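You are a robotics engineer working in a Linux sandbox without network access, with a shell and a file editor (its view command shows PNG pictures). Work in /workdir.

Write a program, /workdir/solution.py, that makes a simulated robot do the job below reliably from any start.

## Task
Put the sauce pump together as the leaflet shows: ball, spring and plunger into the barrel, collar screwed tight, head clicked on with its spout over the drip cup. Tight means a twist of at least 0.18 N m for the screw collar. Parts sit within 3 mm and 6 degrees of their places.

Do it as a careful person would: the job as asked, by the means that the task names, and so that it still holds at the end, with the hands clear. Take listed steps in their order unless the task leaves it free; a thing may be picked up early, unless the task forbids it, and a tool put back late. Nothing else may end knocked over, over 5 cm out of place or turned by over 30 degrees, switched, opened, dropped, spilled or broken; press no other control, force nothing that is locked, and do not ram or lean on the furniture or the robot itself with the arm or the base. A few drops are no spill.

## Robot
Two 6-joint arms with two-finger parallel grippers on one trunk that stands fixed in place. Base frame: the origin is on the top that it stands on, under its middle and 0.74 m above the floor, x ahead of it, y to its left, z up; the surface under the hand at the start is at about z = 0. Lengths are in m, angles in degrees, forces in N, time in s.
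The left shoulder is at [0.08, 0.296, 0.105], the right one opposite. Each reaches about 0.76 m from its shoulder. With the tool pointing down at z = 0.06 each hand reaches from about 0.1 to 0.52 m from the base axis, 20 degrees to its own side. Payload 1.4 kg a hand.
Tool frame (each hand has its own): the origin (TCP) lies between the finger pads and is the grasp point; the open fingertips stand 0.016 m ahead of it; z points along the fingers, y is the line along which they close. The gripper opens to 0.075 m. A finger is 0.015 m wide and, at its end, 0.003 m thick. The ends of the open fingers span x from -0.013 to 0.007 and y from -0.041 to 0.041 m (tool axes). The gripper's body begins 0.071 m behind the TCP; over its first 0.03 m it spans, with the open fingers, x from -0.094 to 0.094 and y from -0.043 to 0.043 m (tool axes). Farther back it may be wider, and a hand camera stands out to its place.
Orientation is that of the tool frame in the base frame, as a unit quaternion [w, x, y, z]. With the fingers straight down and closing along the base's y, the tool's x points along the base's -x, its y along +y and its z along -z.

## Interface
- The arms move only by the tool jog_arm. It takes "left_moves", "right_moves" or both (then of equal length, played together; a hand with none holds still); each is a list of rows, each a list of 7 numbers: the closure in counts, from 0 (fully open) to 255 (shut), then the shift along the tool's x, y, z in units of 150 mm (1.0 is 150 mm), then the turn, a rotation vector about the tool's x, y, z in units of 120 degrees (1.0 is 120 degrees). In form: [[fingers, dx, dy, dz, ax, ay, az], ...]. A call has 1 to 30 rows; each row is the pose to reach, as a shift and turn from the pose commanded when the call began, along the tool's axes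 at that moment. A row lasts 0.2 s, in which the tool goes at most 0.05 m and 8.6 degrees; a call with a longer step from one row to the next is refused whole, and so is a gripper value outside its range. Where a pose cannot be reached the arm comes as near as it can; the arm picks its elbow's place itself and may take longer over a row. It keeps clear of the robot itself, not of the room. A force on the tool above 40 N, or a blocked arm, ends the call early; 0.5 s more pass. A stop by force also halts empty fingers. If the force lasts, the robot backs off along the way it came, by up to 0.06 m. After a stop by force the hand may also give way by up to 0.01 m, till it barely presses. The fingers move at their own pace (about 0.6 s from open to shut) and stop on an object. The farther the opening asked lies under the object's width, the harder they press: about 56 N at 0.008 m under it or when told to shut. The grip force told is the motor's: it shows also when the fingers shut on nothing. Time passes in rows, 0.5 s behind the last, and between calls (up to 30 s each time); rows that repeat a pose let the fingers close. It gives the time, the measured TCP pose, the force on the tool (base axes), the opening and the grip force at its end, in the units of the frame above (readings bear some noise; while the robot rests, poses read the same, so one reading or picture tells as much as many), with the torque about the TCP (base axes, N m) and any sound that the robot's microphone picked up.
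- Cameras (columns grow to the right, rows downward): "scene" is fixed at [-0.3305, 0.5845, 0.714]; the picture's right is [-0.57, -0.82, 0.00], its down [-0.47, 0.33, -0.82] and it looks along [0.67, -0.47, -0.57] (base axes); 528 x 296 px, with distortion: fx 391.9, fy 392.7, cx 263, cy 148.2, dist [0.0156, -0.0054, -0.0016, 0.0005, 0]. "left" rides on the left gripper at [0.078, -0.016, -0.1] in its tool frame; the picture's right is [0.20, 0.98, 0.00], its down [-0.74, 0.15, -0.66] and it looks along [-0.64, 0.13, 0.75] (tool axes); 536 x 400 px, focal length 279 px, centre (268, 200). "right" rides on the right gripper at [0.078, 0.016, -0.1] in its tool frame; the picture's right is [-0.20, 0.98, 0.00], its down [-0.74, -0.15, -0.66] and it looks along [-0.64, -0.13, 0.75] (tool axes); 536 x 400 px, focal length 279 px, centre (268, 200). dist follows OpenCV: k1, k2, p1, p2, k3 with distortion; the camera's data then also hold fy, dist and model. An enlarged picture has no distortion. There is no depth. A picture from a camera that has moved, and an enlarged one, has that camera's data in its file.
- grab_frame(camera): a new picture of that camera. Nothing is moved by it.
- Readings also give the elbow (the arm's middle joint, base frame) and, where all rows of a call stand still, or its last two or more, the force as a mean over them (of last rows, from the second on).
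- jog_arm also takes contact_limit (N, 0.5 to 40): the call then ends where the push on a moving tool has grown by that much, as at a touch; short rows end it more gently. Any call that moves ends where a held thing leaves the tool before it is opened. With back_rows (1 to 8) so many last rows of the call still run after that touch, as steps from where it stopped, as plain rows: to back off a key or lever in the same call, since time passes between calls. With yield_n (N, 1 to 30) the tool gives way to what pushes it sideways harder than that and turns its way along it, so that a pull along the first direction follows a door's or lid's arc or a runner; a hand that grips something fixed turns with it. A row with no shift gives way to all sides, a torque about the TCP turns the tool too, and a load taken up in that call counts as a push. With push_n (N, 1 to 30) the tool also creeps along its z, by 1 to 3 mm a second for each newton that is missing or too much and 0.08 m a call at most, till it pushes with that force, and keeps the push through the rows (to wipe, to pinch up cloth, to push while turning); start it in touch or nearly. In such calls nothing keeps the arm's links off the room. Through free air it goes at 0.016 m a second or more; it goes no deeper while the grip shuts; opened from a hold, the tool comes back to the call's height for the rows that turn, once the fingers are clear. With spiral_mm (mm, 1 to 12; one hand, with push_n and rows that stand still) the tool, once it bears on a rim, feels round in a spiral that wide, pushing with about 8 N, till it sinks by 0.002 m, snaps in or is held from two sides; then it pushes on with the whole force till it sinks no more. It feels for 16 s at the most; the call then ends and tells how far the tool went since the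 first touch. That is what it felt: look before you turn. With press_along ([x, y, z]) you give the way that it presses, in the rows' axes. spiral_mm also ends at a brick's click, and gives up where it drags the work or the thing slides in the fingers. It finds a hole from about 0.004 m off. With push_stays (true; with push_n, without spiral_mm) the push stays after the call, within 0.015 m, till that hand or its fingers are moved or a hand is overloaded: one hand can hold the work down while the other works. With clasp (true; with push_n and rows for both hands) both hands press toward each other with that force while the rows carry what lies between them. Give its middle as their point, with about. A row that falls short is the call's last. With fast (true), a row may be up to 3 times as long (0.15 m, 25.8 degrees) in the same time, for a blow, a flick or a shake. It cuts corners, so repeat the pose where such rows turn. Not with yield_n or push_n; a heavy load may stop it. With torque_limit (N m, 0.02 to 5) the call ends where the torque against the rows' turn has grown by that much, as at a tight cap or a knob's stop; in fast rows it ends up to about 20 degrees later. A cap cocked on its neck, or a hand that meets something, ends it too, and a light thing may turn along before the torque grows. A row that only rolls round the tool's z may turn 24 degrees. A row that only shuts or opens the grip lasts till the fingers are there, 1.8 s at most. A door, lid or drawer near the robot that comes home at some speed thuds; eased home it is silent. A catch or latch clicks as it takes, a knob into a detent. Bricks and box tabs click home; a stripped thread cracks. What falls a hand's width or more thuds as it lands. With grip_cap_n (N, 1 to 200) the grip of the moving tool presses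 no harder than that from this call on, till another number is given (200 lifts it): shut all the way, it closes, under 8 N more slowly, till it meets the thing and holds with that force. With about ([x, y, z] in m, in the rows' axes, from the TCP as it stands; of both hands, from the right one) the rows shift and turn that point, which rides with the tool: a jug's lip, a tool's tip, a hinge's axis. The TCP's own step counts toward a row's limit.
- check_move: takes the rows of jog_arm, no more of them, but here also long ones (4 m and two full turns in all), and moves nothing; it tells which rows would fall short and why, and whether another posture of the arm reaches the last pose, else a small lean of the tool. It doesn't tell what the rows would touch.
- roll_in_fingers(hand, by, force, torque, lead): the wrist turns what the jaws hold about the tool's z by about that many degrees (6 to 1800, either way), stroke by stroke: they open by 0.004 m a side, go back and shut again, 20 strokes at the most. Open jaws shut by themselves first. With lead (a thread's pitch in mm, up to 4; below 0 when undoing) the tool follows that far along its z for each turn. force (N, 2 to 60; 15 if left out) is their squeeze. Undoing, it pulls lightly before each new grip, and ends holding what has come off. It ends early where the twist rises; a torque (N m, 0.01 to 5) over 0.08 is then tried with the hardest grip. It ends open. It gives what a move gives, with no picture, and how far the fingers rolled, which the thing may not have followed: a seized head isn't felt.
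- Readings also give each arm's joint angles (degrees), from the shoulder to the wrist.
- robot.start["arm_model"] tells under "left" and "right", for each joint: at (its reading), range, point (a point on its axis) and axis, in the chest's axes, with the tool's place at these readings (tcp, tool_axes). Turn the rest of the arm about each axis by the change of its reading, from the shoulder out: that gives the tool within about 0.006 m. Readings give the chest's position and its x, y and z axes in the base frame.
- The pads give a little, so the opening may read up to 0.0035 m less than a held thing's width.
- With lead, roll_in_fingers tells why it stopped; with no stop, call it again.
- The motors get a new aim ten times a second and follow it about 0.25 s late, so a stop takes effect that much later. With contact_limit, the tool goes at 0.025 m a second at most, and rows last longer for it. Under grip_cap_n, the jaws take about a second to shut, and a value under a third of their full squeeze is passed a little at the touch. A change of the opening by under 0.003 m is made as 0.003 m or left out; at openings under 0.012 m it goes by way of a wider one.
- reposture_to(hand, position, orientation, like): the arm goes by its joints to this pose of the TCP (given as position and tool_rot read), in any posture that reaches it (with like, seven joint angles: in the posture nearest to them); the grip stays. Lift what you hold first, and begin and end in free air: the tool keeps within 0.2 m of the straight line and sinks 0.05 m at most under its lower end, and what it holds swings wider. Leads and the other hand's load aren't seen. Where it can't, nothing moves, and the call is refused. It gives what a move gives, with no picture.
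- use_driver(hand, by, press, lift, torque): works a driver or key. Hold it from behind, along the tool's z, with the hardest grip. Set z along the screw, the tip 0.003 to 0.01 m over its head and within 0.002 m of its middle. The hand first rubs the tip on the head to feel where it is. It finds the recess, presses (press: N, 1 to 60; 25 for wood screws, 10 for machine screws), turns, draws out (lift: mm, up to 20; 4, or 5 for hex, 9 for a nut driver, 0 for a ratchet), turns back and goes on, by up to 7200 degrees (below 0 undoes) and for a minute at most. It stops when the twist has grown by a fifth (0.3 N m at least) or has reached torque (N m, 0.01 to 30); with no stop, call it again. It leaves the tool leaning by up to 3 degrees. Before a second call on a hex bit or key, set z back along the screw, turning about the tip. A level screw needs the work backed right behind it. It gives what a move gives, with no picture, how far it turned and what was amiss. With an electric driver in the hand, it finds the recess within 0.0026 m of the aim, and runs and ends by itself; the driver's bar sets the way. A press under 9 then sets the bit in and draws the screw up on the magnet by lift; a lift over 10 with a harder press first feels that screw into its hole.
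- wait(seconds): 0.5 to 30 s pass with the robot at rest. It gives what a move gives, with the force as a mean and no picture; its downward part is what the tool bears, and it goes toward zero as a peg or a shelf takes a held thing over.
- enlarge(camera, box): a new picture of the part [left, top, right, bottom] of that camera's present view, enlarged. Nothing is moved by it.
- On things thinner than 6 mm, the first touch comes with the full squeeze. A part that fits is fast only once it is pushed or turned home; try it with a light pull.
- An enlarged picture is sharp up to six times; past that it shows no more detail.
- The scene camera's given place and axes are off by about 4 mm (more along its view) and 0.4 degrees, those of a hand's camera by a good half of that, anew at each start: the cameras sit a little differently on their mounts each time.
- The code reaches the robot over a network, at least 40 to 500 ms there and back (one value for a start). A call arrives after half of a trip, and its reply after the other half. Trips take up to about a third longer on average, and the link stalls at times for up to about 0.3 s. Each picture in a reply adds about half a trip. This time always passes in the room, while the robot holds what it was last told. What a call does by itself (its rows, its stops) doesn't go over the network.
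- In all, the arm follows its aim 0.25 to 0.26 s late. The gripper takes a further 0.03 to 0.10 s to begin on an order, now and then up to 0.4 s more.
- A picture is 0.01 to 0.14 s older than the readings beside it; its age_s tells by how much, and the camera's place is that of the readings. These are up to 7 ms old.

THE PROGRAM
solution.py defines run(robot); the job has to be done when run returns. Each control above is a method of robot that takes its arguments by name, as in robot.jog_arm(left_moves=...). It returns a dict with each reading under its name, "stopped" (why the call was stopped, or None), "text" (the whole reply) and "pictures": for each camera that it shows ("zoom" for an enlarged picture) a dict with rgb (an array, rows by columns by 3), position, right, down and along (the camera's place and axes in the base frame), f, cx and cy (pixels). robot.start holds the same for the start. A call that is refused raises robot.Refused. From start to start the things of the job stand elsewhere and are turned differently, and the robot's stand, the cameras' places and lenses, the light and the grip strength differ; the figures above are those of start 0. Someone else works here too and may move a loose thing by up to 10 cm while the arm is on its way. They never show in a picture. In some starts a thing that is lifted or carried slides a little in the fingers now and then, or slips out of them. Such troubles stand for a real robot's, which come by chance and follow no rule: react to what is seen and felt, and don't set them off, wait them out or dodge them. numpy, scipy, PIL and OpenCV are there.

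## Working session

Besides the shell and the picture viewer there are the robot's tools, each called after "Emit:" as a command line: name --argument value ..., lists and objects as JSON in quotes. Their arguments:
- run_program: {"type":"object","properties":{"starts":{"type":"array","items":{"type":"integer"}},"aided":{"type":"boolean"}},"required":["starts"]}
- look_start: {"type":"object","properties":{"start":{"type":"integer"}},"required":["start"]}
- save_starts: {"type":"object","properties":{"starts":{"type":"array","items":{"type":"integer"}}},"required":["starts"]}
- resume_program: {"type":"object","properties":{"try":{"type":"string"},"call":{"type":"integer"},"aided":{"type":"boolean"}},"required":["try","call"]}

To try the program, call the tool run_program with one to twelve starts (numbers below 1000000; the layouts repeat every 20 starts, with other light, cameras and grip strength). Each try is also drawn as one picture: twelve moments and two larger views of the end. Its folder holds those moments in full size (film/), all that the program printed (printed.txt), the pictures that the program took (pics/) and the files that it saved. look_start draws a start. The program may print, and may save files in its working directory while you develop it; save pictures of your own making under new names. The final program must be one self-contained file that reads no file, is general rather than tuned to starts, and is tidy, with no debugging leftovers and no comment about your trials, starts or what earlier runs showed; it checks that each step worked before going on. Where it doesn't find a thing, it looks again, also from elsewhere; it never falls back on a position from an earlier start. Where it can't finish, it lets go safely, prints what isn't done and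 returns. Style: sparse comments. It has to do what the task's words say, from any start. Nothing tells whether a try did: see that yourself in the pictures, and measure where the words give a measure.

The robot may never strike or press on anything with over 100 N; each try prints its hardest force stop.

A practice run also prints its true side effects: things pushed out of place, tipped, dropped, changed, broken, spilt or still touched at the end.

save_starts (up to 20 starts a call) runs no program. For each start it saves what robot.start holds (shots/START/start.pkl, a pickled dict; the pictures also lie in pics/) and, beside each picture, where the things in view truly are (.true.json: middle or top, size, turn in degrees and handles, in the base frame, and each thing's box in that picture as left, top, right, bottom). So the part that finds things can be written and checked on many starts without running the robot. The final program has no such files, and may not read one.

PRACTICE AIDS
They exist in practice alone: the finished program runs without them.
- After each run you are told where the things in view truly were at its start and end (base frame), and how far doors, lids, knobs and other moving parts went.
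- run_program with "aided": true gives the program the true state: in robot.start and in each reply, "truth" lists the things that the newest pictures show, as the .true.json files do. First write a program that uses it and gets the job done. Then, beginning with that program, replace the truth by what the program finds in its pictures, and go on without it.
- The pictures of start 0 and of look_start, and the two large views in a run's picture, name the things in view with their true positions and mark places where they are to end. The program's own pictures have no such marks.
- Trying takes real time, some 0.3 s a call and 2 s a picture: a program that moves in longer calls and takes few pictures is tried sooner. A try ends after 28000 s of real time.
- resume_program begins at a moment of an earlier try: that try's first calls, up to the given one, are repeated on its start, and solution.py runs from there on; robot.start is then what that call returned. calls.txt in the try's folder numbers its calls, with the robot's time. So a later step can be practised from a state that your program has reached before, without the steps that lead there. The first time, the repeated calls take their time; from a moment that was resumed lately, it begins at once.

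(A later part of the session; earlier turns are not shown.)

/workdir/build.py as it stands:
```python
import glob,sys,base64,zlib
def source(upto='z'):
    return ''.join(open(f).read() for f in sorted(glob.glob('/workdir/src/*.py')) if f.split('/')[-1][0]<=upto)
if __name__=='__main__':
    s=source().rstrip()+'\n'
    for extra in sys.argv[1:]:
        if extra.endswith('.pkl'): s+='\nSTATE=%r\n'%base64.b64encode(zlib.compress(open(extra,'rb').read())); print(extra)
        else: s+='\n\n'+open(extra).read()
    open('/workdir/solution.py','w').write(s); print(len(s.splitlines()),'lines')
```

```bash
cd /workdir && cat src/e_scene.py src/d_model.py
```

```text
# ---------------------------------------------------------------- the things on the bench

BOARDS = ("left board", "right board")
PARTS = ("lid", "barrel", "ball", "spring", "plunger", "collar", "ring", "head", "cup")
RESTS = {"barrel": ("left board", (42, 60.5, 9.5), 0.05), "plunger": ("left board", (-42, 60.5, 21), 0.05),
         "ball": ("right board", (0, 80, 20), 0.4)}
BENCH = np.array([[0.08, -0.52], [0.54, 0.52]])
LOOSE = Doubt(spread(3, 2.5, 5, 5))
FLAT = Doubt(spread(3, 0.1, 0.05, 3))
ADRIFT = Doubt(spread(8, 0.1, 0.05, 3))
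LEVEL = np.eye(6)[[0, 1, 5]]


def turns(step, span=360):
    return [rz(a * DEG) for a in range(0, span, step)]


def leaning(tilt, step, span=360):
    return [R @ ry(tilt * DEG) for R in turns(step, span)]


UPRIGHT = [np.eye(3)]
ATTITUDES = {
    "left board": [rz(a * DEG) for a in range(-120, -59, 6)],
    "right board": [rz(a * DEG) for a in range(-120, -59, 6)],
    "leaflet": [rz(a * DEG) for a in range(-105, -74, 3)],
    "jar": turns(6),
    "lid": turns(10, 90) + [R @ S for R in leaning(9, 45) for S in turns(15, 90)],
    "barrel": UPRIGHT + leaning(21, 30) + leaning(88, 8),
    "ball": UPRIGHT,
    "spring": UPRIGHT + leaning(90, 20, 180),
    "plunger": UPRIGHT + leaning(93, 10),
    "collar": UPRIGHT + leaning(17, 45) + leaning(90, 20),
    "ring": UPRIGHT + leaning(30, 45) + leaning(90, 45, 180),
    "head": turns(10) + [R @ ry(side * 90 * DEG) for R in turns(12) for side in (1, -1)],
    "cup": UPRIGHT + leaning(22, 45) + leaning(100, 20),
}


def area_round(T, reach):
    return np.clip(T[:2, 3] + [[-reach], [reach]], *BENCH)


def within(area, point):
    return bool(((area[0] <= point[:2]) & (point[:2] <= area[1])).all())


def placed(edges, T):
    return np.c_[apply(T, edges[:, :3]), edges[:, 3:6] @ T[:3, :3].T, edges[:, 6:]]


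def snap(samples, shape, T, doubt, reaches):
    """Fits one thing to the nearest edges; returns its pose and the share of its edges that are there."""
    prior, moved = doubt.knowledge(shape, T), np.zeros(6)
    for reach in reaches:
        matches = [Match(image, edges, T, reach * MM) for image, edges in samples if len(edges) > 3]
        step, _ = robust_step(prior, moved, [(np.arange(6), match.slopes(T[:3, 3]), match) for match in matches])
        T, moved = twisted(T, step), moved + step
    good, seen = sum((match.tally for match in matches), np.zeros(2))
    return T, good / (seen + 8)


class Scene:
    """The poses of the things, and the fitting that keeps them up to date."""

    def __init__(self):
        self.poses, self.support, self.refuted = {}, {}, defaultdict(list)
        self.rng = np.random.default_rng(0)

    def bodies(self, *without):
        return [(shape_of(name), T) for name, T in self.poses.items() if name not in without]

    def share(self, name):
        """The share of the thing's edges that its last fit found."""
        good, seen = self.support[name]
        return good / (seen + 5)

    def relief(self, name):
        """A function that gives the height of what the thing could lie on."""
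        heights, corner = np.zeros((700, 400), np.float32), np.array([-0.1, -0.7])
        ground = [(solid, self.poses[other]) for other in (*BOARDS, "jar", "lid") if other in self.poses
                  for solid in shape_of(other).solids if solid.opaque and name in PARTS and other != name]
        for points in sorted((apply(T, solid.corners) for solid, T in ground), key=lambda points: points[:, 2].max()):
            hull = cv2.convexHull(((points[:, :2] - corner) / 0.002).round().astype(np.int32))
            cv2.fillConvexPoly(heights, hull, float(points[:, 2].max()))

        def height(points):
            cells = np.clip(((points[..., :2] - corner) / 0.002).round().astype(int), 0, (399, 699))
            return heights[cells[..., 1], cells[..., 0]]
        return height

    @staticmethod
    def resting(name, R, places, relief):
        """The poses in which the thing, turned by R, rests with its middle over the places."""
        shape = shape_of(name)
        points = shape.skin @ R.T
        points = points[points[:, 2] < points[:, 2].min() + 9 * MM]
        points = points[np.argsort(points[:, 2])][::1 + len(points) // 40]
        places = places - (R @ shape.middle)[:2]
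        heights = (relief(places[:, None] + points[:, :2]) - points[:, 2]).max(1)
        return pose(np.broadcast_to(R, (len(places), 3, 3)), np.c_[places, heights])

    def fits_in(self, name, T):
        return name not in PARTS or gap(apply(T, shape_of(name).skin), self.bodies(name), 0.005) > -4 * MM

    def polish(self, images, name, T, doubt, blurs, count=200):
        """The likeliest pose near T."""
        shape = shape_of(name)
        step = climb(lambda steps, blur: likeness(images, shape, doubt.moved(shape, T, steps), blur, 100),
                     doubt.deviation, np.array(blurs) * MM, self.rng, count)
        return doubt.moved(shape, T, step)

    def samples(self, images, name, T):
        """Each image with the edge samples that it should show of the thing at T."""
        bodies = self.bodies(name) + [(shape_of(name), T)]
        return [(image, image.visible_edges(shape_of(name), T, bodies)) for image in images]

    def best_fit(self, shape, T, doubt, samples, tries):
        """The best of many poses round T, and its share; samples is a function of the pose."""
        visible = [(image, edges[:130].astype(np.float32)) for image, edges in samples(T)]

        def merit(steps, blur):
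            poses = doubt.moved(shape, T, steps)
            return sum(image.evidence(shape, poses, blur, edges)[0] * len(edges) for image, edges in visible) / 300

        steps, starts = self.rng.normal(size=(2500, 7)) * doubt.deviation * 1.3, [np.zeros(7)]
        steps = steps[np.argsort(-merit(steps, 1.5 * MM))]
        marks = doubt.moved(shape, T, steps)[:, :3] @ np.c_[shape.edges[:8, :3], np.ones(8)].T
        while len(steps) and len(starts) <= tries:
            starts.append(steps[0] + climb(lambda more, blur: merit(steps[0] + more, blur), doubt.deviation / 3,
                                           np.array([1.5, 1, 0.7]) * MM, self.rng, 150))
            apart = abs(marks - marks[0]).max((1, 2)) > 3 * MM
            steps, marks = steps[apart], marks[apart]
        found = [snap(samples(P), shape, P, doubt, (1.5, 1, 0.7, 0.5)) for P in doubt.moved(shape, T, np.array(starts))]
        tolls = ((starts / doubt.deviation)[:, :6] ** 2).sum(1) / np.clip(sum(len(edges) for _, edges in samples(T)), 100, 500)
        return found[np.argmax([share for _, share in found] - tolls)]

    def refit(self, shots, name, doubt):
        """Fits a thing afresh round its believed pose; returns the share of its edges found."""
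        samples = partial(self.samples, [image for shot in shots for image in shot.images], name)
        self.poses[name], share = self.best_fit(shape_of(name), self.poses[name], doubt, samples, 8)
        return share

    def register(self, shot, names):
        """Moves the shot's camera so that the things meet their edges."""
        view, samples = Shape(), []
        for image in shot.images:
            edges = [placed(image.visible_edges(shape_of(name), self.poses[name], self.bodies()), self.poses[name])
                     for name in names]
            samples.append((image, self.rng.permutation(np.vstack([view.edges, *edges]))))
        view.edges = np.vstack([edges for _, edges in samples])
        if len(view.edges) > 40:
            view.middle, view.radius = view.edges[:, :3].mean(0), 0.3
            doubt = Doubt(spread(2.5, 2.5, 1, 1), pivot=shot.camera[:3, 3])
            T, _ = self.best_fit(view, np.eye(4), doubt, lambda _: samples, 4)
            shot.camera = inv(T) @ shot.camera

    def candidates(self, images, name, area, count):
        """The likeliest resting poses within the area, well apart from each other."""
        shape, relief = shape_of(name), self.relief(name)
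        step = np.clip(shape.radius / 7, 4 * MM, 12 * MM)
        places = np.stack(np.meshgrid(*(np.arange(*ends, step) for ends in np.transpose(area))), -1).reshape(-1, 2)
        poses = np.vstack([self.resting(name, R, places, relief) for R in ATTITUDES[name]])
        merit = np.concatenate([likeness(images, shape, part, 1.2 * step, 16)
                                for part in np.array_split(poses, 1 + len(poses) // 8000)])
        poses = poses[np.argsort(-merit)[:4000]]
        poses = poses[np.argsort(-likeness(images, shape, poses, step, 100))]
        found = []
        marks = poses[:, :3, :3] @ shape.corners[::5].T + poses[:, :3, 3:]
        marks = np.c_[marks.min(2), marks.max(2), poses[:, :3, 1 if name in ("jar", "head") else 2] * 0.02]
        while len(poses) and len(found) < count:
            if self.fits_in(name, poses[0]):
                found.append(poses[0])
            apart = abs(marks - marks[0]).max(1) > 2.2 * step
            poses, marks = poses[apart], marks[apart]
        return found

    def search(self, shots, name, area=BENCH, hints=(), count=8):
        """The likeliest poses of the thing in the area, best first. The hints and its own rest get a head start."""
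        shape, wide = shape_of(name), [shot.images[0] for shot in shots]
        images = [image for shot in shots for image in shot.images]
        doubt = Doubt(spread(3, 2.5, 6, 5), 90 if name == "spring" else 0.01) if name in PARTS else ADRIFT
        starts = [(self.polish(wide, name, T, doubt, (5, 4, 3, 2, 2, 1.5)), 0) for T in self.candidates(wide, name, area, count)]
        starts += [(T, 0.05) for T in hints if within(area, apply(T, shape.middle))]
        if name in RESTS:
            board, place, bonus = RESTS[name]
            rest = self.poses[board] @ pose(p=np.array(place) * MM)
            starts += [(rest, bonus)] * within(area, rest[:3, 3])
        found = []
        for start, bonus in starts:
            T, share = snap(self.samples(images, name, start), shape, start, doubt, (3, 2, 1.5, 1))
            doubts = sum(norm(apply(T, shape.middle) - point) < 0.02 for point in self.refuted[name])
            found.append((share + likeness(wide, shape, T[None], 1.5 * MM, 400)[0] + bonus - 0.15 * doubts, T))
        return [T for _, T in sorted(found, key=lambda item: -item[0])]

    def adjust(self, shots, free, reaches, fixed=(), learn=False):
        """Fits the free things (name: doubt), the shots and the arms' errors to the edges in the pictures."""
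        arms = list({shot.arm.hand: shot.arm for shot in shots}.values())
        sizes = [len(arm.errors) for arm in arms] + [6] * (len(shots) + len(free))
        ends = np.cumsum(sizes)
        slot = {key: np.arange(end - size, end) for key, size, end in zip([*arms, *shots, *free], sizes, ends)}
        prior = np.zeros((ends[-1], ends[-1]))
        for key, at in slot.items():
            prior[np.ix_(at, at)] = (free[key].knowledge(shape_of(key), self.poses[key]) if key in free
                                     else key.knowledge)
        moved = np.zeros(ends[-1])
        for shot in shots:
            shot.residue = between(shot.arm.true_camera(shot.reading, shot.q), shot.camera)
            moved[slot[shot]], moved[slot[shot.arm]] = shot.residue, shot.arm.errors - shot.arm.expected
        names, samples = [*free, *fixed], {}
        for round_, reach in enumerate(np.array(reaches) * MM):
            terms, tally = [], {name: np.zeros(2) for name in names}
            for shot in shots:
                chain = shot.arm.sensitivity(shot.reading, shot.q)
                for image, name in itertools.product(shot.images, names):
                    T = self.poses[name]
                    if round_ % 3 == 0:
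                        samples[image, name] = image.visible_edges(shape_of(name), T, self.bodies())
                    if len(samples[image, name]) > 3:
                        match = Match(image, samples[image, name], T, reach)
                        J = -match.slopes(shot.camera[:3, 3])
                        J, at = np.c_[J @ chain, J], np.r_[slot[shot.arm], slot[shot]]
                        if name in free:
                            J, at = np.c_[J, match.slopes(T[:3, 3])], np.r_[at, slot[name]]
                        terms.append((at, J, match))
                        tally[name] += match.tally
            step, H = robust_step(prior, moved, terms)
            moved += step
            for arm in arms:
                arm.errors = arm.errors + step[slot[arm]]
            for shot in shots:
                shot.residue = moved[slot[shot]]
                shot.place()
            for name in free:
                self.poses[name] = twisted(self.poses[name], step[slot[name]])
        self.support.update(tally)
        for arm in arms:
            arm.refresh()
            if learn:
                arm.expected, arm.knowledge = arm.errors, inv(inv(H)[np.ix_(slot[arm], slot[arm])])

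    def find_board(self, shots, name):
        """Finds a board together with the gross errors of the wrist that looks at it."""
        arm, images, shape = shots[0].arm, [shot.images[0] for shot in shots], shape_of(name)
        gross = [9, 10, 11, 18]
        effects = {shot: arm.sensitivity(shot.reading, shot.q)[:, gross].T for shot in shots}
        area = [(0.18, 0.06), (0.42, 0.42)] if name == "left board" else [(0.18, -0.38), (0.42, 0.03)]
        found = []
        for T in self.candidates(images, name, area, 3):
            def merit(steps, blur):
                def seen_from(image):
                    camera = image.shot.camera
                    return camera @ inv(twisted(camera, steps[:, 3:] @ effects[image.shot])) @ boards

                boards = twisted(T, steps[:, :3] @ LEVEL)
                return likeness(images, shape, seen_from, blur, 120)

            deviation = np.r_[0.015, 0.015, 4 * DEG, arm.DOUBT[gross] * 1.2]
            step = climb(merit, deviation, np.array([20, 16, 14, 12, 10, 8, 7, 6, 5, 4, 4]) * MM, self.rng, 600)
            found.append((merit(step[None], 4 * MM)[0], twisted(T, step[:3] @ LEVEL), step[3:]))
        _, self.poses[name], arm.errors[gross] = max(found, key=lambda item: item[0])
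        for shot in shots:
            shot.place()
        self.adjust(shots, {name: ADRIFT}, (6, 4, 3, 2, 1.5))

    def join(self, left, right):
        """Brings what the right arm sees into line with what the left arm sees."""
        pivot = pose(p=right[0].arm.first_place)

        def merit(steps, blur):
            moves = twisted(pivot, steps @ LEVEL) @ inv(pivot)
            views = [(right, "jar", inv(moves)), (right, "left board", inv(moves)), (left, "right board", moves)]
            return sum(likeness([shot.images[0] for shot in shots], shape_of(name), move @ self.poses[name], blur, 150)
                       for shots, name, move in views)

        step = climb(merit, np.array([0.008, 0.008, 1.2 * DEG]), np.array([8, 7, 6, 5, 4, 3, 3]) * MM, self.rng) @ LEVEL
        right[0].arm.errors[16:] += step
        self.poses["right board"] = twisted(pivot, step) @ inv(pivot) @ self.poses["right board"]
        for shot in right:
            shot.place()

    def calibrate(self, shots):
        """Finds the boards, the jar and the leaflet, and the errors of both arms."""
        left, right = ([shot for shot in shots if shot.arm.hand == hand] for hand in SIDE)
        for own in (left, right):
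            own[0].arm.fit_mount(own)
            for shot in own:
                shot.place()
            own[0].arm.fit_grey(own)
            self.find_board(own, own[0].arm.hand + " board")
        self.poses["jar"] = self.search(left, "jar", [(0.15, -0.15), (0.4, 0.2)])[0]
        self.adjust(left, {"left board": FLAT, "jar": FLAT}, (4, 3, 2, 1.5))
        self.join(left, right)
        self.adjust(shots, dict.fromkeys(self.poses, FLAT), (4, 3, 2, 1.5, 1, 1))
        self.poses["leaflet"] = self.search(left, "leaflet", [(0.46, 0.1), (0.66, 0.5)], count=14)[0]


# ---------------------------------------------------------------- where the arms truly are

class ArmModel:
    """Turns an arm's readings into true poses.

    The errors are a step of the camera, offsets and sag of the joints, and a step of the whole arm
    about the place where the tool starts.
    """
    DOUBT = np.r_[spread(1.2, 1.2, 0.3, 0.3), np.array([0.6, 0.8, 0.8, 3, 2.5, 2.5]) * DEG,
                  0.001, 0.002, 0.007, 0.012, spread(3, 3, 0.6, 0.3)]

    def __init__(self, hand, start):
        self.hand = hand
        self.errors, self.knowledge = np.zeros(len(self.DOUBT)), np.diag(self.DOUBT ** -2)
        self.expected = self.errors.copy()
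        self.grey = np.full(3, np.log(180), np.float32)
        self.read(start)
        self.first_q, self.first_place = self.q, forward(hand, self.q)[:3, 3]
        picture = start["pictures"][hand]
        axes = Rotation.from_matrix(np.c_[picture["right"], picture["down"], picture["along"]])
        self.stated_mount = inv(self.reading) @ pose(axes.as_matrix(), picture["position"])
        self.mount = self.stated_mount.copy()
        self.refresh()

    def read(self, reply):
        w, x, y, z = reply[self.hand + "_tool_rot"]
        self.reading = pose(Rotation.from_quat([x, y, z, w]).as_matrix(), reply[self.hand + "_position"])
        self.q = joints_for(self.hand, self.reading)
        self.width = reply[self.hand + "_gripper_width"]
        self.force = np.array(reply[self.hand + "_wrist_force"])
        self.torque = np.array(reply[self.hand + "_torque"])

    def footing(self, errors):
        first = forward(self.hand, self.first_q + errors[6:12])[:3, 3]
        return twisted(pose(p=self.first_place), errors[16:]) @ pose(p=-first)

    def true_camera(self, reading, q, errors=None):
        errors = self.errors if errors is None else errors
        links = frames(self.hand, q)
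        bent = q + errors[6:12] - np.r_[0, errors[12:16], 0] * gravity_torques(links)
        tool = self.footing(errors) @ forward(self.hand, bent) @ inv(links[-1]) @ reading @ inv(self.stated_mount)
        return tool @ self.mount @ twisted(np.eye(4), errors[:6])

    def sensitivity(self, reading, q):
        base = self.true_camera(reading, q)
        nudges = self.errors + 1e-5 * np.eye(len(self.errors))
        return np.array([between(base, self.true_camera(reading, q, errors)) for errors in nudges]).T / 1e-5

    def tool(self):
        return self.true_camera(self.reading @ self.stated_mount, self.q) @ inv(self.mount)

    def bodies(self):
        return hand_bodies(self.hand, self.tool(), self.width) + link_bodies(self.frames(self.q))

    def refresh(self):
        """Updates the quick model that planning uses."""
        sag = np.r_[0, self.errors[12:16], 0] * gravity_torques(frames(self.hand, self.q))
        self.offsets, self.foot = self.errors[6:12] - sag, self.footing(self.errors)
        self.unfoot = inv(self.foot)
        self.tip = inv(self.foot @ forward(self.hand, self.q + self.offsets)) @ self.tool()
        self.untip = inv(self.tip)

    def frames(self, q):
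        links = self.foot @ np.array(frames(self.hand, q + self.offsets))
        links[-1] = links[-1] @ self.tip
        return links

    def joints(self, T):
        q = joints_for(self.hand, self.unfoot @ T @ self.untip)
        return None if q is None else q - self.offsets

    def fit_mount(self, shots):
        """Finds the camera's place on the hand from the outlines of the fingers."""
        for reach in np.array([4, 4, 3, 2, 1.5, 1, 0.7, 0.5]) * MM:
            rows = []
            for shot in shots:
                tool = shot.tool()
                for finger, T in hand_bodies(self.hand, tool, shot.width)[:2]:
                    edges = finger.edges[:70]
                    edges = edges[shot.images[0].contains(apply(T, edges[:, :3]))]
                    _, normal, way, clarity, _ = shot.images[0].find_edges(edges, T, reach)
                    rows.append(np.c_[-normal @ tool[:3, :3], way, clarity])
            rows = np.vstack(rows)
            J, way, step = rows[:, :3], rows[:, 3], np.zeros(3)
            for _ in range(5):
                weight = rows[:, 4] / (1 + ((way - J @ step) / (reach / 3)) ** 2)
                step = np.linalg.solve((J.T * weight) @ J + np.eye(3), (J.T * weight) @ way)
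            self.mount[:3, 3] += step

    def fit_grey(self, shots):
        """Takes the commonest colour on the bench as the table's grey."""
        colours = []
        for shot in shots:
            image, eye = shot.images[0], shot.camera[:3, 3]
            rays = image.rays(4)
            hits = eye - rays * eye[2] / np.minimum(rays[..., 2:], -1e-3)
            on_bench = (abs(hits[..., 0] - 0.3) < 0.25) & (abs(hits[..., 1]) < 0.55)
            colours.append(image.log[2::4, 2::4][on_bench & (image.open_view()[2::4, 2::4] > 0)])
        colours = np.vstack(colours)
        grey = np.median(colours[colours[:, 0] - colours[:, 2] < np.median(colours[:, 0] - colours[:, 2])], 0)
        for _ in range(6):
            off = colours - grey
            grey = np.median(colours[(abs(off[:, 0] - off[:, 2]) < 0.07) & (abs(off[:, 1]) < 0.35)], 0)
        self.grey = grey.astype(np.float32)
```

```bash
cd /workdir && python3 build.py x_dev.py x2.py && python3 -c "import solution" && timeout 500 python3 u33.py '023_start25/state_0602_head.pkl' cup nr; cat u33.py
```

```text
2221 lines
023_start25/state_0602_ n direct right cost 4.4 tilt 38 lift 45 4.6s
023_start25/state_0602_ r direct left cost 4.4 tilt 38 lift 45 2.0s
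from dev import *
for f in sorted(glob.glob('runs/'+sys.argv[1])):
  for luck in sys.argv[3]:
    j=load_state(f[5:]); name=sys.argv[2]; t=time.process_time(); j.luckless={'n':None,'l':j.arms[0],'r':j.arms[1]}[luck]
    try: m,stage=j.choose(name)
    except Setback as e: print(f[5:28],luck,e,'%.1fs'%(time.process_time()-t)); continue
    print(f[5:28],luck,'staged' if stage is not None else 'direct',f"{m.arm.hand} cost {m.cost:.1f} tilt {np.degrees(np.arccos(-m.take[2,2])):.0f} lift {m.lift*1000:.0f}",'%.1fs'%(time.process_time()-t))
```

Emit:
run_program --starts '[25,18,28,39,34,51,20,22,23,29]' --aided true

```text
start 25: the program ran to its end; ended at 1282 s after 662 calls; force stops 0; side effects: none; picture: runs/024_start25/film.png
truly, at the start (base frame, m): sauce pump jar middle [0.207, 0.05, 0.054], turned -95.0 degrees; square pump lid middle [0.197, 0.212, 0.026], turned -110.0 degrees; pump barrel middle [0.355, 0.387, 0.017], turned 173.0 degrees; valve ball middle [0.395, -0.14, 0.027], turned -90.0 degrees; pump spring middle [0.424, -0.078, 0.039], turned -52.0 degrees; pump plunger middle [0.378, 0.278, 0.078], turned -93.0 degrees; portion ring middle [0.408, -0.233, 0.012], turned 75.0 degrees; drip cup middle [0.191, -0.086, 0.022], turned -19.0 degrees; screw collar middle [0.331, -0.165, 0.027], turned -8.0 degrees; spout head middle [0.221, -0.176, 0.016], turned 77.0 degrees; left pump board middle [0.316, 0.239, 0.02], turned -93.0 degrees; sauce pump leaflet middle [0.586, 0.308, 0.133], turned -85.0 degrees; right pump board middle [0.315, -0.14, 0.016], turned -90.0 degrees; napkin middle [0.399, -0.529, 0.021], its own corners [[0.52, -0.515, 0.001], [0.462, -0.596, 0.001], [0.266, -0.547, 0.001], [0.421, -0.435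, 0.015]], 26% lying open
truly, at the end (base frame, m): sauce pump jar middle [0.264, 0.023, 0.054], turned -95.0 degrees; square pump lid middle [0.301, 0.02, 0.117], turned 174.0 degrees; pump barrel middle [0.302, 0.021, 0.088], turned -36.0 degrees; valve ball middle [0.302, 0.021, 0.042], turned -13.0 degrees; pump spring middle [0.302, 0.02, 0.07], turned -37.0 degrees; drip cup middle [0.201, 0.029, 0.021], turned 141.0 degrees; screw collar middle [0.301, 0.02, 0.137], turned 3.0 degrees; spout head middle [0.257, 0.025, 0.212], turned -96.0 degrees; left pump board middle [0.316, 0.239, 0.02], turned -93.0 degrees; right pump board middle [0.315, -0.14, 0.016], turned -90.0 degrees; napkin middle [0.399, -0.529, 0.021], its own corners [[0.52, -0.515, 0.001], [0.462, -0.596, 0.001], [0.266, -0.547, 0.001], [0.421, -0.435, 0.015]], 26% lying open; sauce pump leaflet middle [0.586, 0.308, 0.133], turned -85.0 degrees
built 9 cpu 215

start 18: the program ran to its end; ended at 1167 s after 607 calls; force stops 0; side effects: none; picture: runs/024_start18/film.png
truly, at the start (base frame, m): sauce pump jar middle [0.25, 0.14, 0.054], turned -83.0 degrees; square pump lid middle [0.187, 0.345, 0.026], turned 171.0 degrees; pump barrel middle [0.325, 0.298, 0.071], turned -92.0 degrees; pump plunger middle [0.325, 0.382, 0.078], turned -90.0 degrees; portion ring middle [0.366, -0.138, 0.006], turned -120.0 degrees; drip cup middle [0.19, 0.009, 0.024], turned 6.0 degrees; screw collar middle [0.27, 0.002, 0.027], turned -90.0 degrees; spout head middle [0.24, -0.085, 0.022], turned -90.0 degrees; left pump board middle [0.266, 0.34, 0.02], turned -90.0 degrees; napkin middle [0.349, -0.429, 0.021], its own corners [[0.47, -0.415, 0.001], [0.412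, -0.496, 0.001], [0.216, -0.447, 0.001], [0.371, -0.335, 0.015]], 26% lying open; sauce pump leaflet middle [0.501, 0.443, 0.133], turned -88.0 degrees; right pump board middle [0.265, -0.04, 0.016], turned -90.0 degrees
truly, at the end (base frame, m): sauce pump jar middle [0.25, 0.14, 0.054], turned -83.0 degrees; square pump lid middle [0.288, 0.145, 0.117], turned 97.0 degrees; pump barrel middle [0.288, 0.146, 0.088], turned -127.0 degrees; valve ball middle [0.288, 0.146, 0.042], turned -57.0 degrees; pump spring middle [0.287, 0.146, 0.07], turned -143.0 degrees; pump plunger middle [0.288, 0.146, 0.157], turned -144.0 degrees; portion ring middle [0.288, 0.146, 0.161], turned -83.0 degrees; drip cup middle [0.187, 0.133, 0.021], turned -16.0 degrees; screw collar middle [0.288, 0.145, 0.137], turned -94.0 degrees; spout head middle [0.244, 0.14, 0.212], turned -82.0 degrees; left pump board middle [0.266, 0.34, 0.02], turned -90.0 degrees; napkin middle [0.349, -0.429, 0.021], its own corners [[0.47, -0.415, 0.001], [0.412, -0.496, 0.001], [0.216, -0.447, 0.001], [0.371, -0.335, 0.015]], 26% lying open; sauce pump leaflet middle [0.501, 0.443, 0.133], turned -88.0 degrees; right pump board middle [0.265, -0.04, 0.016], turned -90.0 degrees
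built 9 cpu 243

start 28: the program ran to its end; ended at 310 s after 139 calls; force stops 2, the hardest at 44 N; side effects: pump lid is still touched; picture: runs/024_start28/film.png
truly, at the start (base frame, m): sauce pump jar middle [0.319, -0.059, 0.054], turned -93.0 degrees; square pump lid middle [0.196, 0.108, 0.025], turned 146.0 degrees; pump barrel middle [0.401, 0.29, 0.017], turned 10.0 degrees; valve ball middle [0.395, -0.24, 0.027], turned -90.0 degrees; pump spring middle [0.415, -0.187, 0.039], turned 134.0 degrees; pump plunger middle [0.375, 0.182, 0.078], turned -90.0 degrees; portion ring middle [0.426, -0.318, 0.015], turned 1.0 degrees; drip cup middle [0.243, -0.2, 0.024], turned -90.0 degrees; screw collar middle [0.32, -0.198, 0.027], turned -90.0 degrees; spout head middle [0.293, -0.311, 0.016], turned 142.0 degrees; right pump board middle [0.315, -0.24, 0.016], turned -90.0 degrees; left pump board middle [0.315, 0.14, 0.02], turned -90.0 degrees; sauce pump leaflet middle [0.582, 0.183, 0.133], turned -83.0 degrees; napkin middle [0.399, -0.629, 0.021], its own corners [[0.52, -0.615, 0.001], [0.462, -0.696, 0.001], [0.266, -0.647, 0.001], [0.421, -0.535, 0.015]], 26% lying open
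truly, at the end (base frame, m): sauce pump jar middle [0.37, -0.094, 0.054], turned -106.0 degrees; square pump lid middle [0.236, -0.326, 0.207], turned 54.0 degrees; pump barrel middle [0.401, 0.29, 0.017], turned 10.0 degrees; valve ball middle [0.388, -0.258, 0.027], turned -94.0 degrees; pump spring middle [0.412, -0.207, 0.039], turned 130.0 degrees; pump plunger middle [0.375, 0.182, 0.078], turned -90.0 degrees; portion ring middle [0.416, -0.344, 0.012], turned 4.0 degrees; drip cup middle [0.24, -0.206, 0.024], turned -94.0 degrees; screw collar middle [0.316, -0.21, 0.027], turned -94.0 degrees; spout head middle [0.292, -0.314, 0.016], turned 142.0 degrees; right pump board middle [0.308, -0.252, 0.016], turned -94.0 degrees; left pump board middle [0.315, 0.14, 0.02], turned -90.0 degrees; sauce pump leaflet middle [0.582, 0.183, 0.133], turned -83.0 degrees; napkin middle [0.399, -0.629, 0.021], its own corners [[0.52, -0.615, 0.001], [0.462, -0.696, 0.001], [0.266, -0.647, 0.001], [0.421, -0.535, 0.015]], 26% lying open
Setback: the pump is not where it was
Setback: the right arm was stopped: stopped in row 9 (right hand): the force on the tool passed its limit at 44 N (the readings are from after the stop); the commanded pose is now the measured one
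Setback: the right arm was stopped: stopped in row 7 (right hand): the force on the tool passed its limit at 41 N (the readings are from after the stop); the commanded pose is now the measured one
Setback: the right arm was stopped: stopped in row 12 (right hand): the arm was blocked; the commanded pose is now the measured one
Setback: the right arm was stopped: stopped in row 11 (right hand): the arm was blocked; the commanded pose is now the measured one
Setback: the right arm was stopped: stopped in row 10 (right hand): the arm was blocked; the commanded pose is now the measured one
Setback: the right arm was stopped: stopped in row 10 (right hand): the arm was blocked; the commanded pose is now the measured one
GIVING UP the lid could not be put in its place
Setback: the right arm was stopped: stopped in row 10 (right hand): the arm was blocked; the commanded pose is now the measured one
built 0 cpu 108

start 39: the program ran to its end; ended at 994 s after 627 calls; force stops 0; side effects: none; picture: runs/024_start39/film.png
truly, at the start (base frame, m): sauce pump jar middle [0.263, 0.068, 0.054], turned -92.0 degrees; square pump lid middle [0.222, 0.263, 0.026], turned 92.0 degrees; pump barrel middle [0.364, 0.256, 0.069], turned -158.0 degrees; pump spring middle [0.352, -0.042, 0.03], turned -111.0 degrees; pump plunger middle [0.311, 0.305, 0.078], turned -74.0 degrees; portion ring middle [0.307, -0.233, 0.012], turned -90.0 degrees; drip cup middle [0.139, -0.055, 0.021], turned -88.0 degrees; screw collar middle [0.27, -0.098, 0.027], turned -90.0 degrees; spout head middle [0.24, -0.185, 0.022], turned -90.0 degrees; sauce pump leaflet middle [0.518, 0.281, 0.133], turned -94.0 degrees; left pump board middle [0.257, 0.256, 0.02], turned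 -83.0 degrees; right pump board middle [0.265, -0.14, 0.016], turned -90.0 degrees; napkin middle [0.349, -0.529, 0.021], its own corners [[0.47, -0.515, 0.001], [0.412, -0.596, 0.001], [0.216, -0.547, 0.001], [0.371, -0.435, 0.015]], 26% lying open
truly, at the end (base frame, m): sauce pump jar middle [0.263, 0.068, 0.054], turned -92.0 degrees; square pump lid middle [0.301, 0.066, 0.117], turned -3.0 degrees; pump barrel middle [0.3, 0.067, 0.088], turned 166.0 degrees; valve ball middle [0.3, 0.067, 0.042], turned 49.0 degrees; pump spring middle [0.3, 0.066, 0.07], turned -104.0 degrees; pump plunger middle [0.301, 0.066, 0.157], turned -128.0 degrees; portion ring middle [0.3, 0.067, 0.161], turned 11.0 degrees; drip cup middle [0.199, 0.069, 0.021], turned 60.0 degrees; screw collar middle [0.301, 0.066, 0.137], turned -90.0 degrees; spout head middle [0.256, 0.069, 0.212], turned -93.0 degrees; left pump board middle [0.257, 0.256, 0.02], turned -83.0 degrees; right pump board middle [0.265, -0.14, 0.016], turned -90.0 degrees; sauce pump leaflet middle [0.518, 0.281, 0.133], turned -94.0 degrees; napkin middle [0.349, -0.529, 0.021], its own corners [[0.47, -0.515, 0.001], [0.412, -0.596, 0.001], [0.216, -0.547, 0.001], [0.371, -0.435, 0.015]], 26% lying open
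built 9 cpu 230

start 34: the program ran to its end; ended at 1146 s after 732 calls; force stops 0; side effects: none; picture: runs/024_start34/film.png
truly, at the start (base frame, m): sauce pump jar middle [0.28, 0.048, 0.054], turned 100.0 degrees; square pump lid middle [0.247, 0.28, 0.026], turned -36.0 degrees; pump barrel middle [0.408, 0.31, 0.069], turned 99.0 degrees; valve ball middle [0.395, -0.14, 0.027], turned -90.0 degrees; pump spring middle [0.469, -0.124, 0.011], turned 94.0 degrees; pump plunger middle [0.366, 0.294, 0.078], turned -84.0 degrees; portion ring middle [0.373, -0.083, 0.015], turned -108.0 degrees; drip cup middle [0.222, -0.102, 0.024], turned 93.0 degrees; screw collar middle [0.308, -0.111, 0.027], turned -68.0 degrees; spout head middle [0.29, -0.185, 0.022], turned -90.0 degrees; left pump board middle [0.311, 0.245, 0.02], turned -84.0 degrees; sauce pump leaflet middle [0.551, 0.302, 0.133], turned -90.0 degrees; right pump board middle [0.315, -0.14, 0.016], turned -90.0 degrees; napkin middle [0.399, -0.529, 0.021], its own corners [[0.52, -0.515, 0.001], [0.462, -0.596, 0.001], [0.266, -0.547, 0.001], [0.421, -0.435, 0.015]], 26% lying open
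truly, at the end (base frame, m): sauce pump jar middle [0.28, 0.048, 0.054], turned 100.0 degrees; square pump lid middle [0.242, 0.042, 0.117], turned -79.0 degrees; pump barrel middle [0.242, 0.042, 0.088], turned 48.0 degrees; valve ball middle [0.242, 0.042, 0.042], turned -63.0 degrees; pump spring middle [0.242, 0.043, 0.07], turned 49.0 degrees; pump plunger middle [0.243, 0.042, 0.157], turned -125.0 degrees; portion ring middle [0.243, 0.042, 0.161], turned -72.0 degrees; drip cup middle [0.343, 0.06, 0.021], turned -16.0 degrees; screw collar middle [0.242, 0.042, 0.137], turned -65.0 degrees; spout head middle [0.287, 0.05, 0.212], turned 101.0 degrees; left pump board middle [0.311, 0.245, 0.02], turned -84.0 degrees; right pump board middle [0.316, -0.138, 0.016], turned -89.0 degrees; napkin middle [0.399, -0.529, 0.021], its own corners [[0.52, -0.515, 0.001], [0.462, -0.596, 0.001], [0.266, -0.547, 0.001], [0.421, -0.435, 0.015]], 26% lying open; sauce pump leaflet middle [0.551, 0.302, 0.133], turned -90.0 degrees
built 9 cpu 237

start 51: the program ran to its end; ended at 2324 s after 1006 calls; force stops 0; side effects: none; picture: runs/024_start51/film.png
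truly, at the start (base frame, m): sauce pump jar middle [0.317, 0.022, 0.054], turned -92.0 degrees; square pump lid middle [0.229, 0.184, 0.026], turned -84.0 degrees; pump barrel middle [0.417, 0.162, 0.069], turned -108.0 degrees; valve ball middle [0.408, -0.203, 0.027], turned -92.0 degrees; pump spring middle [0.37, -0.161, 0.039], turned 164.0 degrees; pump plunger middle [0.375, 0.232, 0.078], turned -90.0 degrees; portion ring middle [0.43, -0.273, 0.015], turned 14.0 degrees; drip cup middle [0.236, -0.153, 0.024], turned -4.0 degrees; screw collar middle [0.342, -0.283, 0.027], turned 46.0 degrees; spout head middle [0.228, -0.263, 0.013], turned 50.0 degrees; left pump board middle [0.315, 0.19, 0.02], turned -90.0 degrees; right pump board middle [0.328, -0.199, 0.016], turned -92.0 degrees; sauce pump leaflet middle [0.579, 0.254, 0.133], turned -85.0 degrees; napkin middle [0.399, -0.579, 0.021], its own corners [[0.52, -0.565, 0.001], [0.462, -0.646, 0.001], [0.266, -0.597, 0.001], [0.421, -0.485, 0.015]], 26% lying open
truly, at the end (base frame, m): sauce pump jar middle [0.317, 0.022, 0.054], turned -92.0 degrees; square pump lid middle [0.355, 0.021, 0.117], turned -93.0 degrees; pump plunger middle [0.355, 0.021, 0.157], turned -122.0 degrees; portion ring middle [0.354, 0.021, 0.161], turned 51.0 degrees; drip cup middle [0.236, -0.153, 0.024], turned -4.0 degrees; screw collar middle [0.355, 0.021, 0.137], turned 78.0 degrees; spout head middle [0.161, -0.282, 0.013], turned -23.0 degrees; left pump board middle [0.315, 0.19, 0.02], turned -90.0 degrees; right pump board middle [0.328, -0.2, 0.016], turned -92.0 degrees; napkin middle [0.399, -0.579, 0.021], its own corners [[0.52, -0.565, 0.001], [0.462, -0.646, 0.001], [0.266, -0.597, 0.001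], [0.421, -0.485, 0.015]], 26% lying open; sauce pump leaflet middle [0.579, 0.254, 0.133], turned -85.0 degrees
Setback: the right arm was stopped: stopped in row 15 (right hand): the held thing left the tool; the commanded pose is now the measured one
Setback: the head is nowhere to be seen
Setback: the head is nowhere to be seen
Setback: no grasp serves for the head
Setback: no grasp serves for the head
Setback: no grasp serves for the head
Setback: no grasp serves for the head
GIVING UP the head could not be put in its place
built 7 cpu 857

start 20: the program ran to its end; ended at 1015 s after 446 calls; force stops 0; side effects: none; picture: runs/024_start20/film.png
truly, at the start (base frame, m): sauce pump jar middle [0.219, 0.043, 0.054], turned -82.0 degrees; square pump lid middle [0.259, 0.253, 0.026], turned -89.0 degrees; pump barrel middle [0.416, 0.245, 0.069], turned -85.0 degrees; valve ball middle [0.395, -0.14, 0.027], turned -90.0 degrees; pump spring middle [0.428, -0.012, 0.011], turned -10.0 degrees; pump plunger middle [0.366, 0.298, 0.078], turned -89.0 degrees; portion ring middle [0.413, -0.224, 0.015], turned -140.0 degrees; drip cup middle [0.243, -0.1, 0.024], turned -90.0 degrees; screw collar middle [0.32, -0.098, 0.027], turned -90.0 degrees; spout head middle [0.259, -0.214, 0.016], turned 140.0 degrees; left pump board middle [0.307, 0.254, 0.02], turned -89.0 degrees; sauce pump leaflet middle [0.567, 0.309, 0.133], turned -88.0 degrees; right pump board middle [0.315, -0.14, 0.016], turned -90.0 degrees; napkin middle [0.399, -0.529, 0.021], its own corners [[0.52, -0.515, 0.001], [0.462, -0.596, 0.001], [0.266, -0.547, 0.001], [0.421, -0.435, 0.015]], 26% lying open
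truly, at the end (base frame, m): sauce pump jar middle [0.219, 0.043, 0.054], turned -82.0 degrees; square pump lid middle [0.276, 0.051, 0.122], turned -81.0 degrees; pump spring middle [0.428, -0.012, 0.011], turned -10.0 degrees; portion ring middle [0.413, -0.224, 0.015], turned -140.0 degrees; drip cup middle [0.243, -0.1, 0.024], turned -90.0 degrees; screw collar middle [0.32, -0.098, 0.027], turned -90.0 degrees; spout head middle [0.259, -0.214, 0.016], turned 140.0 degrees; left pump board middle [0.307, 0.254, 0.02], turned -89.0 degrees; right pump board middle [0.315, -0.14, 0.016], turned -90.0 degrees; napkin middle [0.399, -0.529, 0.021], its own corners [[0.52, -0.515, 0.001], [0.462, -0.596, 0.001], [0.266, -0.547, 0.001], [0.421, -0.435, 0.015]], 26% lying open; sauce pump leaflet middle [0.567, 0.309, 0.133], turned -88.0 degrees
Setback: no grasp serves for the ball
Setback: no grasp serves for the ball
Setback: no grasp serves for the ball
Setback: no grasp serves for the ball
Setback: no grasp serves for the ball
Setback: no grasp serves for the ball
GIVING UP the ball could not be put in its place
built 2 cpu 387

start 22: the program ran to its end; ended at 1342 s after 649 calls; force stops 0; side effects: none; picture: runs/024_start22/film.png
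truly, at the start (base frame, m): sauce pump jar middle [0.285, 0.071, 0.054], turned -90.0 degrees; square pump lid middle [0.222, 0.23, 0.026], turned -40.0 degrees; pump barrel middle [0.423, 0.273, 0.069], turned -81.0 degrees; valve ball middle [0.395, -0.14, 0.027], turned -90.0 degrees; pump spring middle [0.399, -0.177, 0.039], turned 73.0 degrees; pump plunger middle [0.375, 0.282, 0.078], turned -90.0 degrees; portion ring middle [0.217, -0.154, 0.015], turned -81.0 degrees; drip cup middle [0.392, -0.048, 0.022], turned 179.0 degrees; screw collar middle [0.32, -0.098, 0.027], turned -90.0 degrees; spout head middle [0.293, -0.212, 0.016], turned -150.0 degrees; left pump board middle [0.315, 0.24, 0.02], turned -90.0 degrees; right pump board middle [0.315, -0.14, 0.016], turned -90.0 degrees; sauce pump leaflet middle [0.583, 0.328, 0.133], turned -91.0 degrees; napkin middle [0.399, -0.529, 0.021], its own corners [[0.52, -0.515, 0.001], [0.462, -0.596, 0.001], [0.266, -0.547, 0.001], [0.421, -0.435, 0.015]], 26% lying open
truly, at the end (base frame, m): sauce pump jar middle [0.285, 0.071, 0.054], turned -90.0 degrees; square pump lid middle [0.323, 0.071, 0.117], turned -91.0 degrees; pump barrel middle [0.323, 0.071, 0.088], turned -134.0 degrees; valve ball middle [0.323, 0.071, 0.042], turned -127.0 degrees; pump spring middle [0.324, 0.071, 0.07], turned 105.0 degrees; pump plunger middle [0.323, 0.071, 0.157], turned -138.0 degrees; drip cup middle [0.222, 0.072, 0.021], turned 98.0 degrees; spout head middle [0.279, 0.071, 0.212], turned -90.0 degrees; left pump board middle [0.315, 0.24, 0.02], turned -90.0 degrees; right pump board middle [0.315, -0.14, 0.016], turned -90.0 degrees; napkin middle [0.399, -0.529, 0.021], its own corners [[0.52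, -0.515, 0.001], [0.462, -0.596, 0.001], [0.266, -0.547, 0.001], [0.421, -0.435, 0.015]], 26% lying open; sauce pump leaflet middle [0.583, 0.328, 0.133], turned -91.0 degrees
Setback: the cup is not where it was
built 9 cpu 223

start 23: the program ran to its end; ended at 707 s after 327 calls; force stops 0; side effects: none; picture: runs/024_start23/film.png
truly, at the start (base frame, m): sauce pump jar middle [0.28, -0.057, 0.054], turned -97.0 degrees; square pump lid middle [0.221, 0.124, 0.026], turned 150.0 degrees; pump barrel middle [0.375, 0.098, 0.071], turned -90.0 degrees; valve ball middle [0.395, -0.24, 0.027], turned -90.0 degrees; pump spring middle [0.413, -0.107, 0.011], turned 1.0 degrees; pump plunger middle [0.375, 0.182, 0.078], turned -90.0 degrees; portion ring middle [0.433, -0.326, 0.011], turned 116.0 degrees; drip cup middle [0.191, -0.215, 0.021], turned 76.0 degrees; screw collar middle [0.32, -0.198, 0.027], turned -90.0 degrees; spout head middle [0.29, -0.285, 0.022], turned -90.0 degrees; right pump board middle [0.315, -0.24, 0.016], turned -90.0 degrees; left pump board middle [0.315, 0.14, 0.02], turned -90.0 degrees; sauce pump leaflet middle [0.596, 0.196, 0.133], turned -91.0 degrees; napkin middle [0.399, -0.629, 0.021], its own corners [[0.52, -0.615, 0.001], [0.462, -0.696, 0.001], [0.266, -0.647, 0.001], [0.421, -0.535, 0.015]], 26% lying open
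truly, at the end (base frame, m): sauce pump jar middle [0.28, -0.057, 0.054], turned -97.0 degrees; square pump lid middle [0.269, -0.177, 0.053], turned -139.0 degrees; pump barrel middle [0.269, -0.178, 0.054], turned 39.0 degrees; valve ball middle [0.295, -0.072, 0.023], turned -82.0 degrees; pump spring middle [0.413, -0.107, 0.011], turned 1.0 degrees; pump plunger middle [0.375, 0.182, 0.078], turned -90.0 degrees; portion ring middle [0.433, -0.327, 0.011], turned 119.0 degrees; drip cup middle [0.175, -0.219, 0.015], turned 76.0 degrees; screw collar middle [0.297, -0.259, 0.027], turned -42.0 degrees; spout head middle [0.289, -0.29, 0.022], turned -85.0 degrees; right pump board middle [0.315, -0.241, 0.016], turned -90.0 degrees; left pump board middle [0.315, 0.14, 0.02], turned -90.0 degrees; napkin middle [0.399, -0.629, 0.021], its own corners [[0.52, -0.615, 0.001], [0.462, -0.696, 0.001], [0.266, -0.647, 0.001], [0.421, -0.535, 0.015]], 26% lying open; sauce pump leaflet middle [0.596, 0.196, 0.133], turned -91.0 degrees
Setback: the right arm was stopped: stopped in row 18 (right hand): the held thing left the tool; the commanded pose is now the measured one
Setback: the pump is not where it was
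Setback: the right arm was stopped: stopped in row 12 (right hand): the held thing left the tool; the commanded pose is now the measured one
Setback: the ball is not where it was
Setback: no grasp serves for the ball
Setback: no grasp serves for the ball
Setback: no grasp serves for the ball
GIVING UP the ball could not be put in its place
built 2 cpu 265

start 29: the program ran to its end; ended at 1029 s after 656 calls; force stops 0; side effects: none; picture: runs/024_start29/film.png
truly, at the start (base frame, m): sauce pump jar middle [0.269, 0.049, 0.054], turned -91.0 degrees; square pump lid middle [0.189, 0.212, 0.026], turned -162.0 degrees; pump barrel middle [0.365, 0.21, 0.069], turned -161.0 degrees; pump spring middle [0.346, -0.189, 0.039], turned -13.0 degrees; pump plunger middle [0.324, 0.273, 0.078], turned -92.0 degrees; portion ring middle [0.386, -0.126, 0.012], turned 159.0 degrees; drip cup middle [0.175, -0.09, 0.024], turned 76.0 degrees; screw collar middle [0.27, -0.098, 0.027], turned -90.0 degrees; spout head middle [0.266, -0.21, 0.016], turned 148.0 degrees; sauce pump leaflet middle [0.545, 0.353, 0.133], turned -90.0 degrees; left pump board middle [0.263, 0.233, 0.02], turned -92.0 degrees; right pump board middle [0.265, -0.14, 0.016], turned -90.0 degrees; napkin middle [0.349, -0.529, 0.021], its own corners [[0.47, -0.515, 0.001], [0.412, -0.596, 0.001], [0.216, -0.547, 0.001], [0.371, -0.435, 0.015]], 26% lying open
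truly, at the end (base frame, m): sauce pump jar middle [0.269, 0.049, 0.054], turned -91.0 degrees; square pump lid middle [0.307, 0.048, 0.117], turned 178.0 degrees; pump barrel middle [0.307, 0.049, 0.088], turned 168.0 degrees; valve ball middle [0.307, 0.049, 0.042], turned -91.0 degrees; pump spring middle [0.308, 0.049, 0.07], turned 27.0 degrees; pump plunger middle [0.307, 0.049, 0.157], turned -137.0 degrees; portion ring middle [0.307, 0.049, 0.161], turned -166.0 degrees; drip cup middle [0.206, 0.05, 0.021], turned 99.0 degrees; screw collar middle [0.307, 0.048, 0.137], turned -94.0 degrees; spout head middle [0.263, 0.05, 0.212], turned -91.0 degrees; left pump board middle [0.263, 0.233, 0.02], turned -92.0 degrees; right pump board middle [0.265, -0.14, 0.016], turned -90.0 degrees; napkin middle [0.349, -0.529, 0.021], its own corners [[0.47, -0.515, 0.001], [0.412, -0.596, 0.001], [0.216, -0.547, 0.001], [0.371, -0.435, 0.015]], 26% lying open; sauce pump leaflet middle [0.545, 0.353, 0.133], turned -90.0 degrees
Setback: the ring is not where it was
Setback: the head is not where it was
built 9 cpu 238
```

```bash
cd /workdir; cat st.py lg.py fm.py af.py mv.py; python3 st.py '024_start28' | cut -c1-260 | head -40
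```

```text
import sys,glob,re
# compact story of runs: st.py RUNGLOB [from] [to]
for d in sorted(glob.glob(f'runs/{sys.argv[1]}')):
    a=int(sys.argv[2]) if len(sys.argv)>2 else 0; b=int(sys.argv[3]) if len(sys.argv)>3 else 99999; out=[]
    for l in open(d+'/log.txt'):
        m=re.match(r'\[(\d+)\] (.*)',l)
        if not m or not a<=int(m[1])<=b: continue
        n,s=m[1],re.sub(r' +',' ',m[2]).replace('array','').replace("'",'')
        if s.startswith('< confirm'):
            v=[float(x) for x in re.findall(r'-?\d+\.?\d*(?:e-?\d+)?',s.split(',',1)[1])]; ok='True' in s
            e=sum((v[i]-v[i+3]*1000)**2 for i in range(3))**.5 if len(v)>5 else -1
            out.append(f"{n}:{'+' if ok else '-'}{s.split()[2]}~{e:.0f}")
        elif s.startswith('< grasp'): out.append(f"{n}:G{s.split('(')[1][0]}{s.split()[-1][:-1]}")
        elif s.startswith('< lower'): out.append(f"L{s.split('(')[1].split(',')[0]}")
        elif s.startswith('< check'): out.append('C'+'/'.join('%.0f'%float(x) for x in s.split('(([')[1].split(']')[0].split(',')) if '((' in s else 'Clost')
        elif s.startswith('!!'):
            t='!'+s.split(' ',3)[-1]
            if not out or not out[-1].endswith(t): out.append(n+t)
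        elif s.startswith('====='): out.append(f"={s.split()[1]}|")
        elif s.startswith(('> find','> set_down','> settle','> screw','> wiggle')): out.append(n+':'+s[2:].strip())
        elif 'heard' in s: out.append('♪'+s.split('heard: ')[1].strip('}'))
        elif 'Traceback' in s: out.append('CRASH')
    print(d[5:],' '.join(out),'\n')
import sys,glob,re
f=sorted(glob.glob(f'runs/{sys.argv[1]}*/log.txt'),key=len)[0]; a,b=int(sys.argv[2]),int(sys.argv[3]); pat=sys.argv[4] if len(sys.argv)>4 else ''
for l in open(f):
    m=re.match(r'\[(\d+)\]',l)
    if m and a<=int(m[1])<=b and re.search(pat,l):
        l=re.sub(r'\[ +','[',re.sub(r' +',' ',l.rstrip())).replace('; the commanded pose is now the measured one','').replace("'",'').replace('. ',' ').replace(' ]',']')
        l=re.sub(r'name: [a-z ]+, |size: \[.*?\], |, foot_top_z: \[.*?\]|, box: \[.*?\]','',l)
        print(l[:int(sys.argv[5]) if len(sys.argv)>5 else 300])
import sys,glob,cv2,numpy as np
run=glob.glob('runs/'+sys.argv[1])[0]; sc=float(sys.argv[2]); cols=int(sys.argv[3]); ims=[]
for a in sys.argv[4:]:
    n,_,sel=a.partition(':'); im=cv2.imread(f'{run}/fit{int(n):04d}.jpg'); t=[im[:,i:i+536].copy() for i in range(0,im.shape[1],536)]
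    for i in (map(int,sel) if sel else range(len(t))):
        if i<len(t): cv2.putText(t[i],f'{n}:{i}',(4,16),0,.5,(0,255,255),2); ims.append(t[i])
while len(ims)%cols: ims.append(np.zeros_like(ims[0]))
cv2.imwrite('v/a.png',cv2.resize(np.vstack([np.hstack(ims[i:i+cols]) for i in range(0,len(ims),cols)]),None,fx=sc,fy=sc,interpolation=cv2.INTER_AREA if sc<1 else cv2.INTER_CUBIC))
import sys,glob,re
# af.py RUN name [a b]: that part's fits
for d in sorted(glob.glob(f'runs/{sys.argv[1]}')):
    a,b=(int(sys.argv[3]),int(sys.argv[4])) if len(sys.argv)>3 else (0,99999); o={}
    for l in open(d+'/log.txt'):
        m=re.match(r'\[(\d+)\] adjust (\[.*?\]) (.*)',l)
        if m and a<=int(m[1])<=b:
            for p in m[3].split(' | '):
                if p.startswith(sys.argv[2]+' '): o[m[1]]=re.sub(r"[' ,]",'',m[2])+re.sub(r'\. ',' ',re.sub(r'\[ ','[',re.sub(' +',' ',re.sub(r'd\[.*?\]','',p[len(sys.argv[2]):].strip()))))
    print(d[5:],'; '.join(f'{k}{v}' for k,v in o.items()))
import sys,glob,re
f=sorted(glob.glob(f'runs/{sys.argv[1]}*/log.txt'),key=len)[0]; a,b=int(sys.argv[2]),int(sys.argv[3]); o=[]
for l in open(f):
    m=re.match(r'\[(\d+)\] (.*)',l)
    if not m or not a<=int(m[1])<=b: continue
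    s=re.sub(r'\. ',' ',re.sub(r'\[ ','[',re.sub(' +',' ',m[2]))).replace(' ]',']').replace('.]',']')
    if re.match(r'[lr] \d+ at',s): o.append(m[1]+' '+re.sub(r' M \[.*?\]| at| g \d+|; the comm.*','',s))
    elif s.startswith(' miss'): o[-1]+=' m'+s[6:].split(']')[0]+']'
    elif s[0] in '<!': o.append(m[1]+' '+s[:110])
print('\n'.join(o))
024_start28 46:+barrel~2 53:+spring~1 59:+ball~2 =survey| 70:Gr12 L7.9 92:wiggle lid L8.0 115!the pump is not where it was 116:set_down 118!right arm was stopped: stopped in row 9 (right hand): the force on the tool passed its limit at 44 N (the readings are f
```

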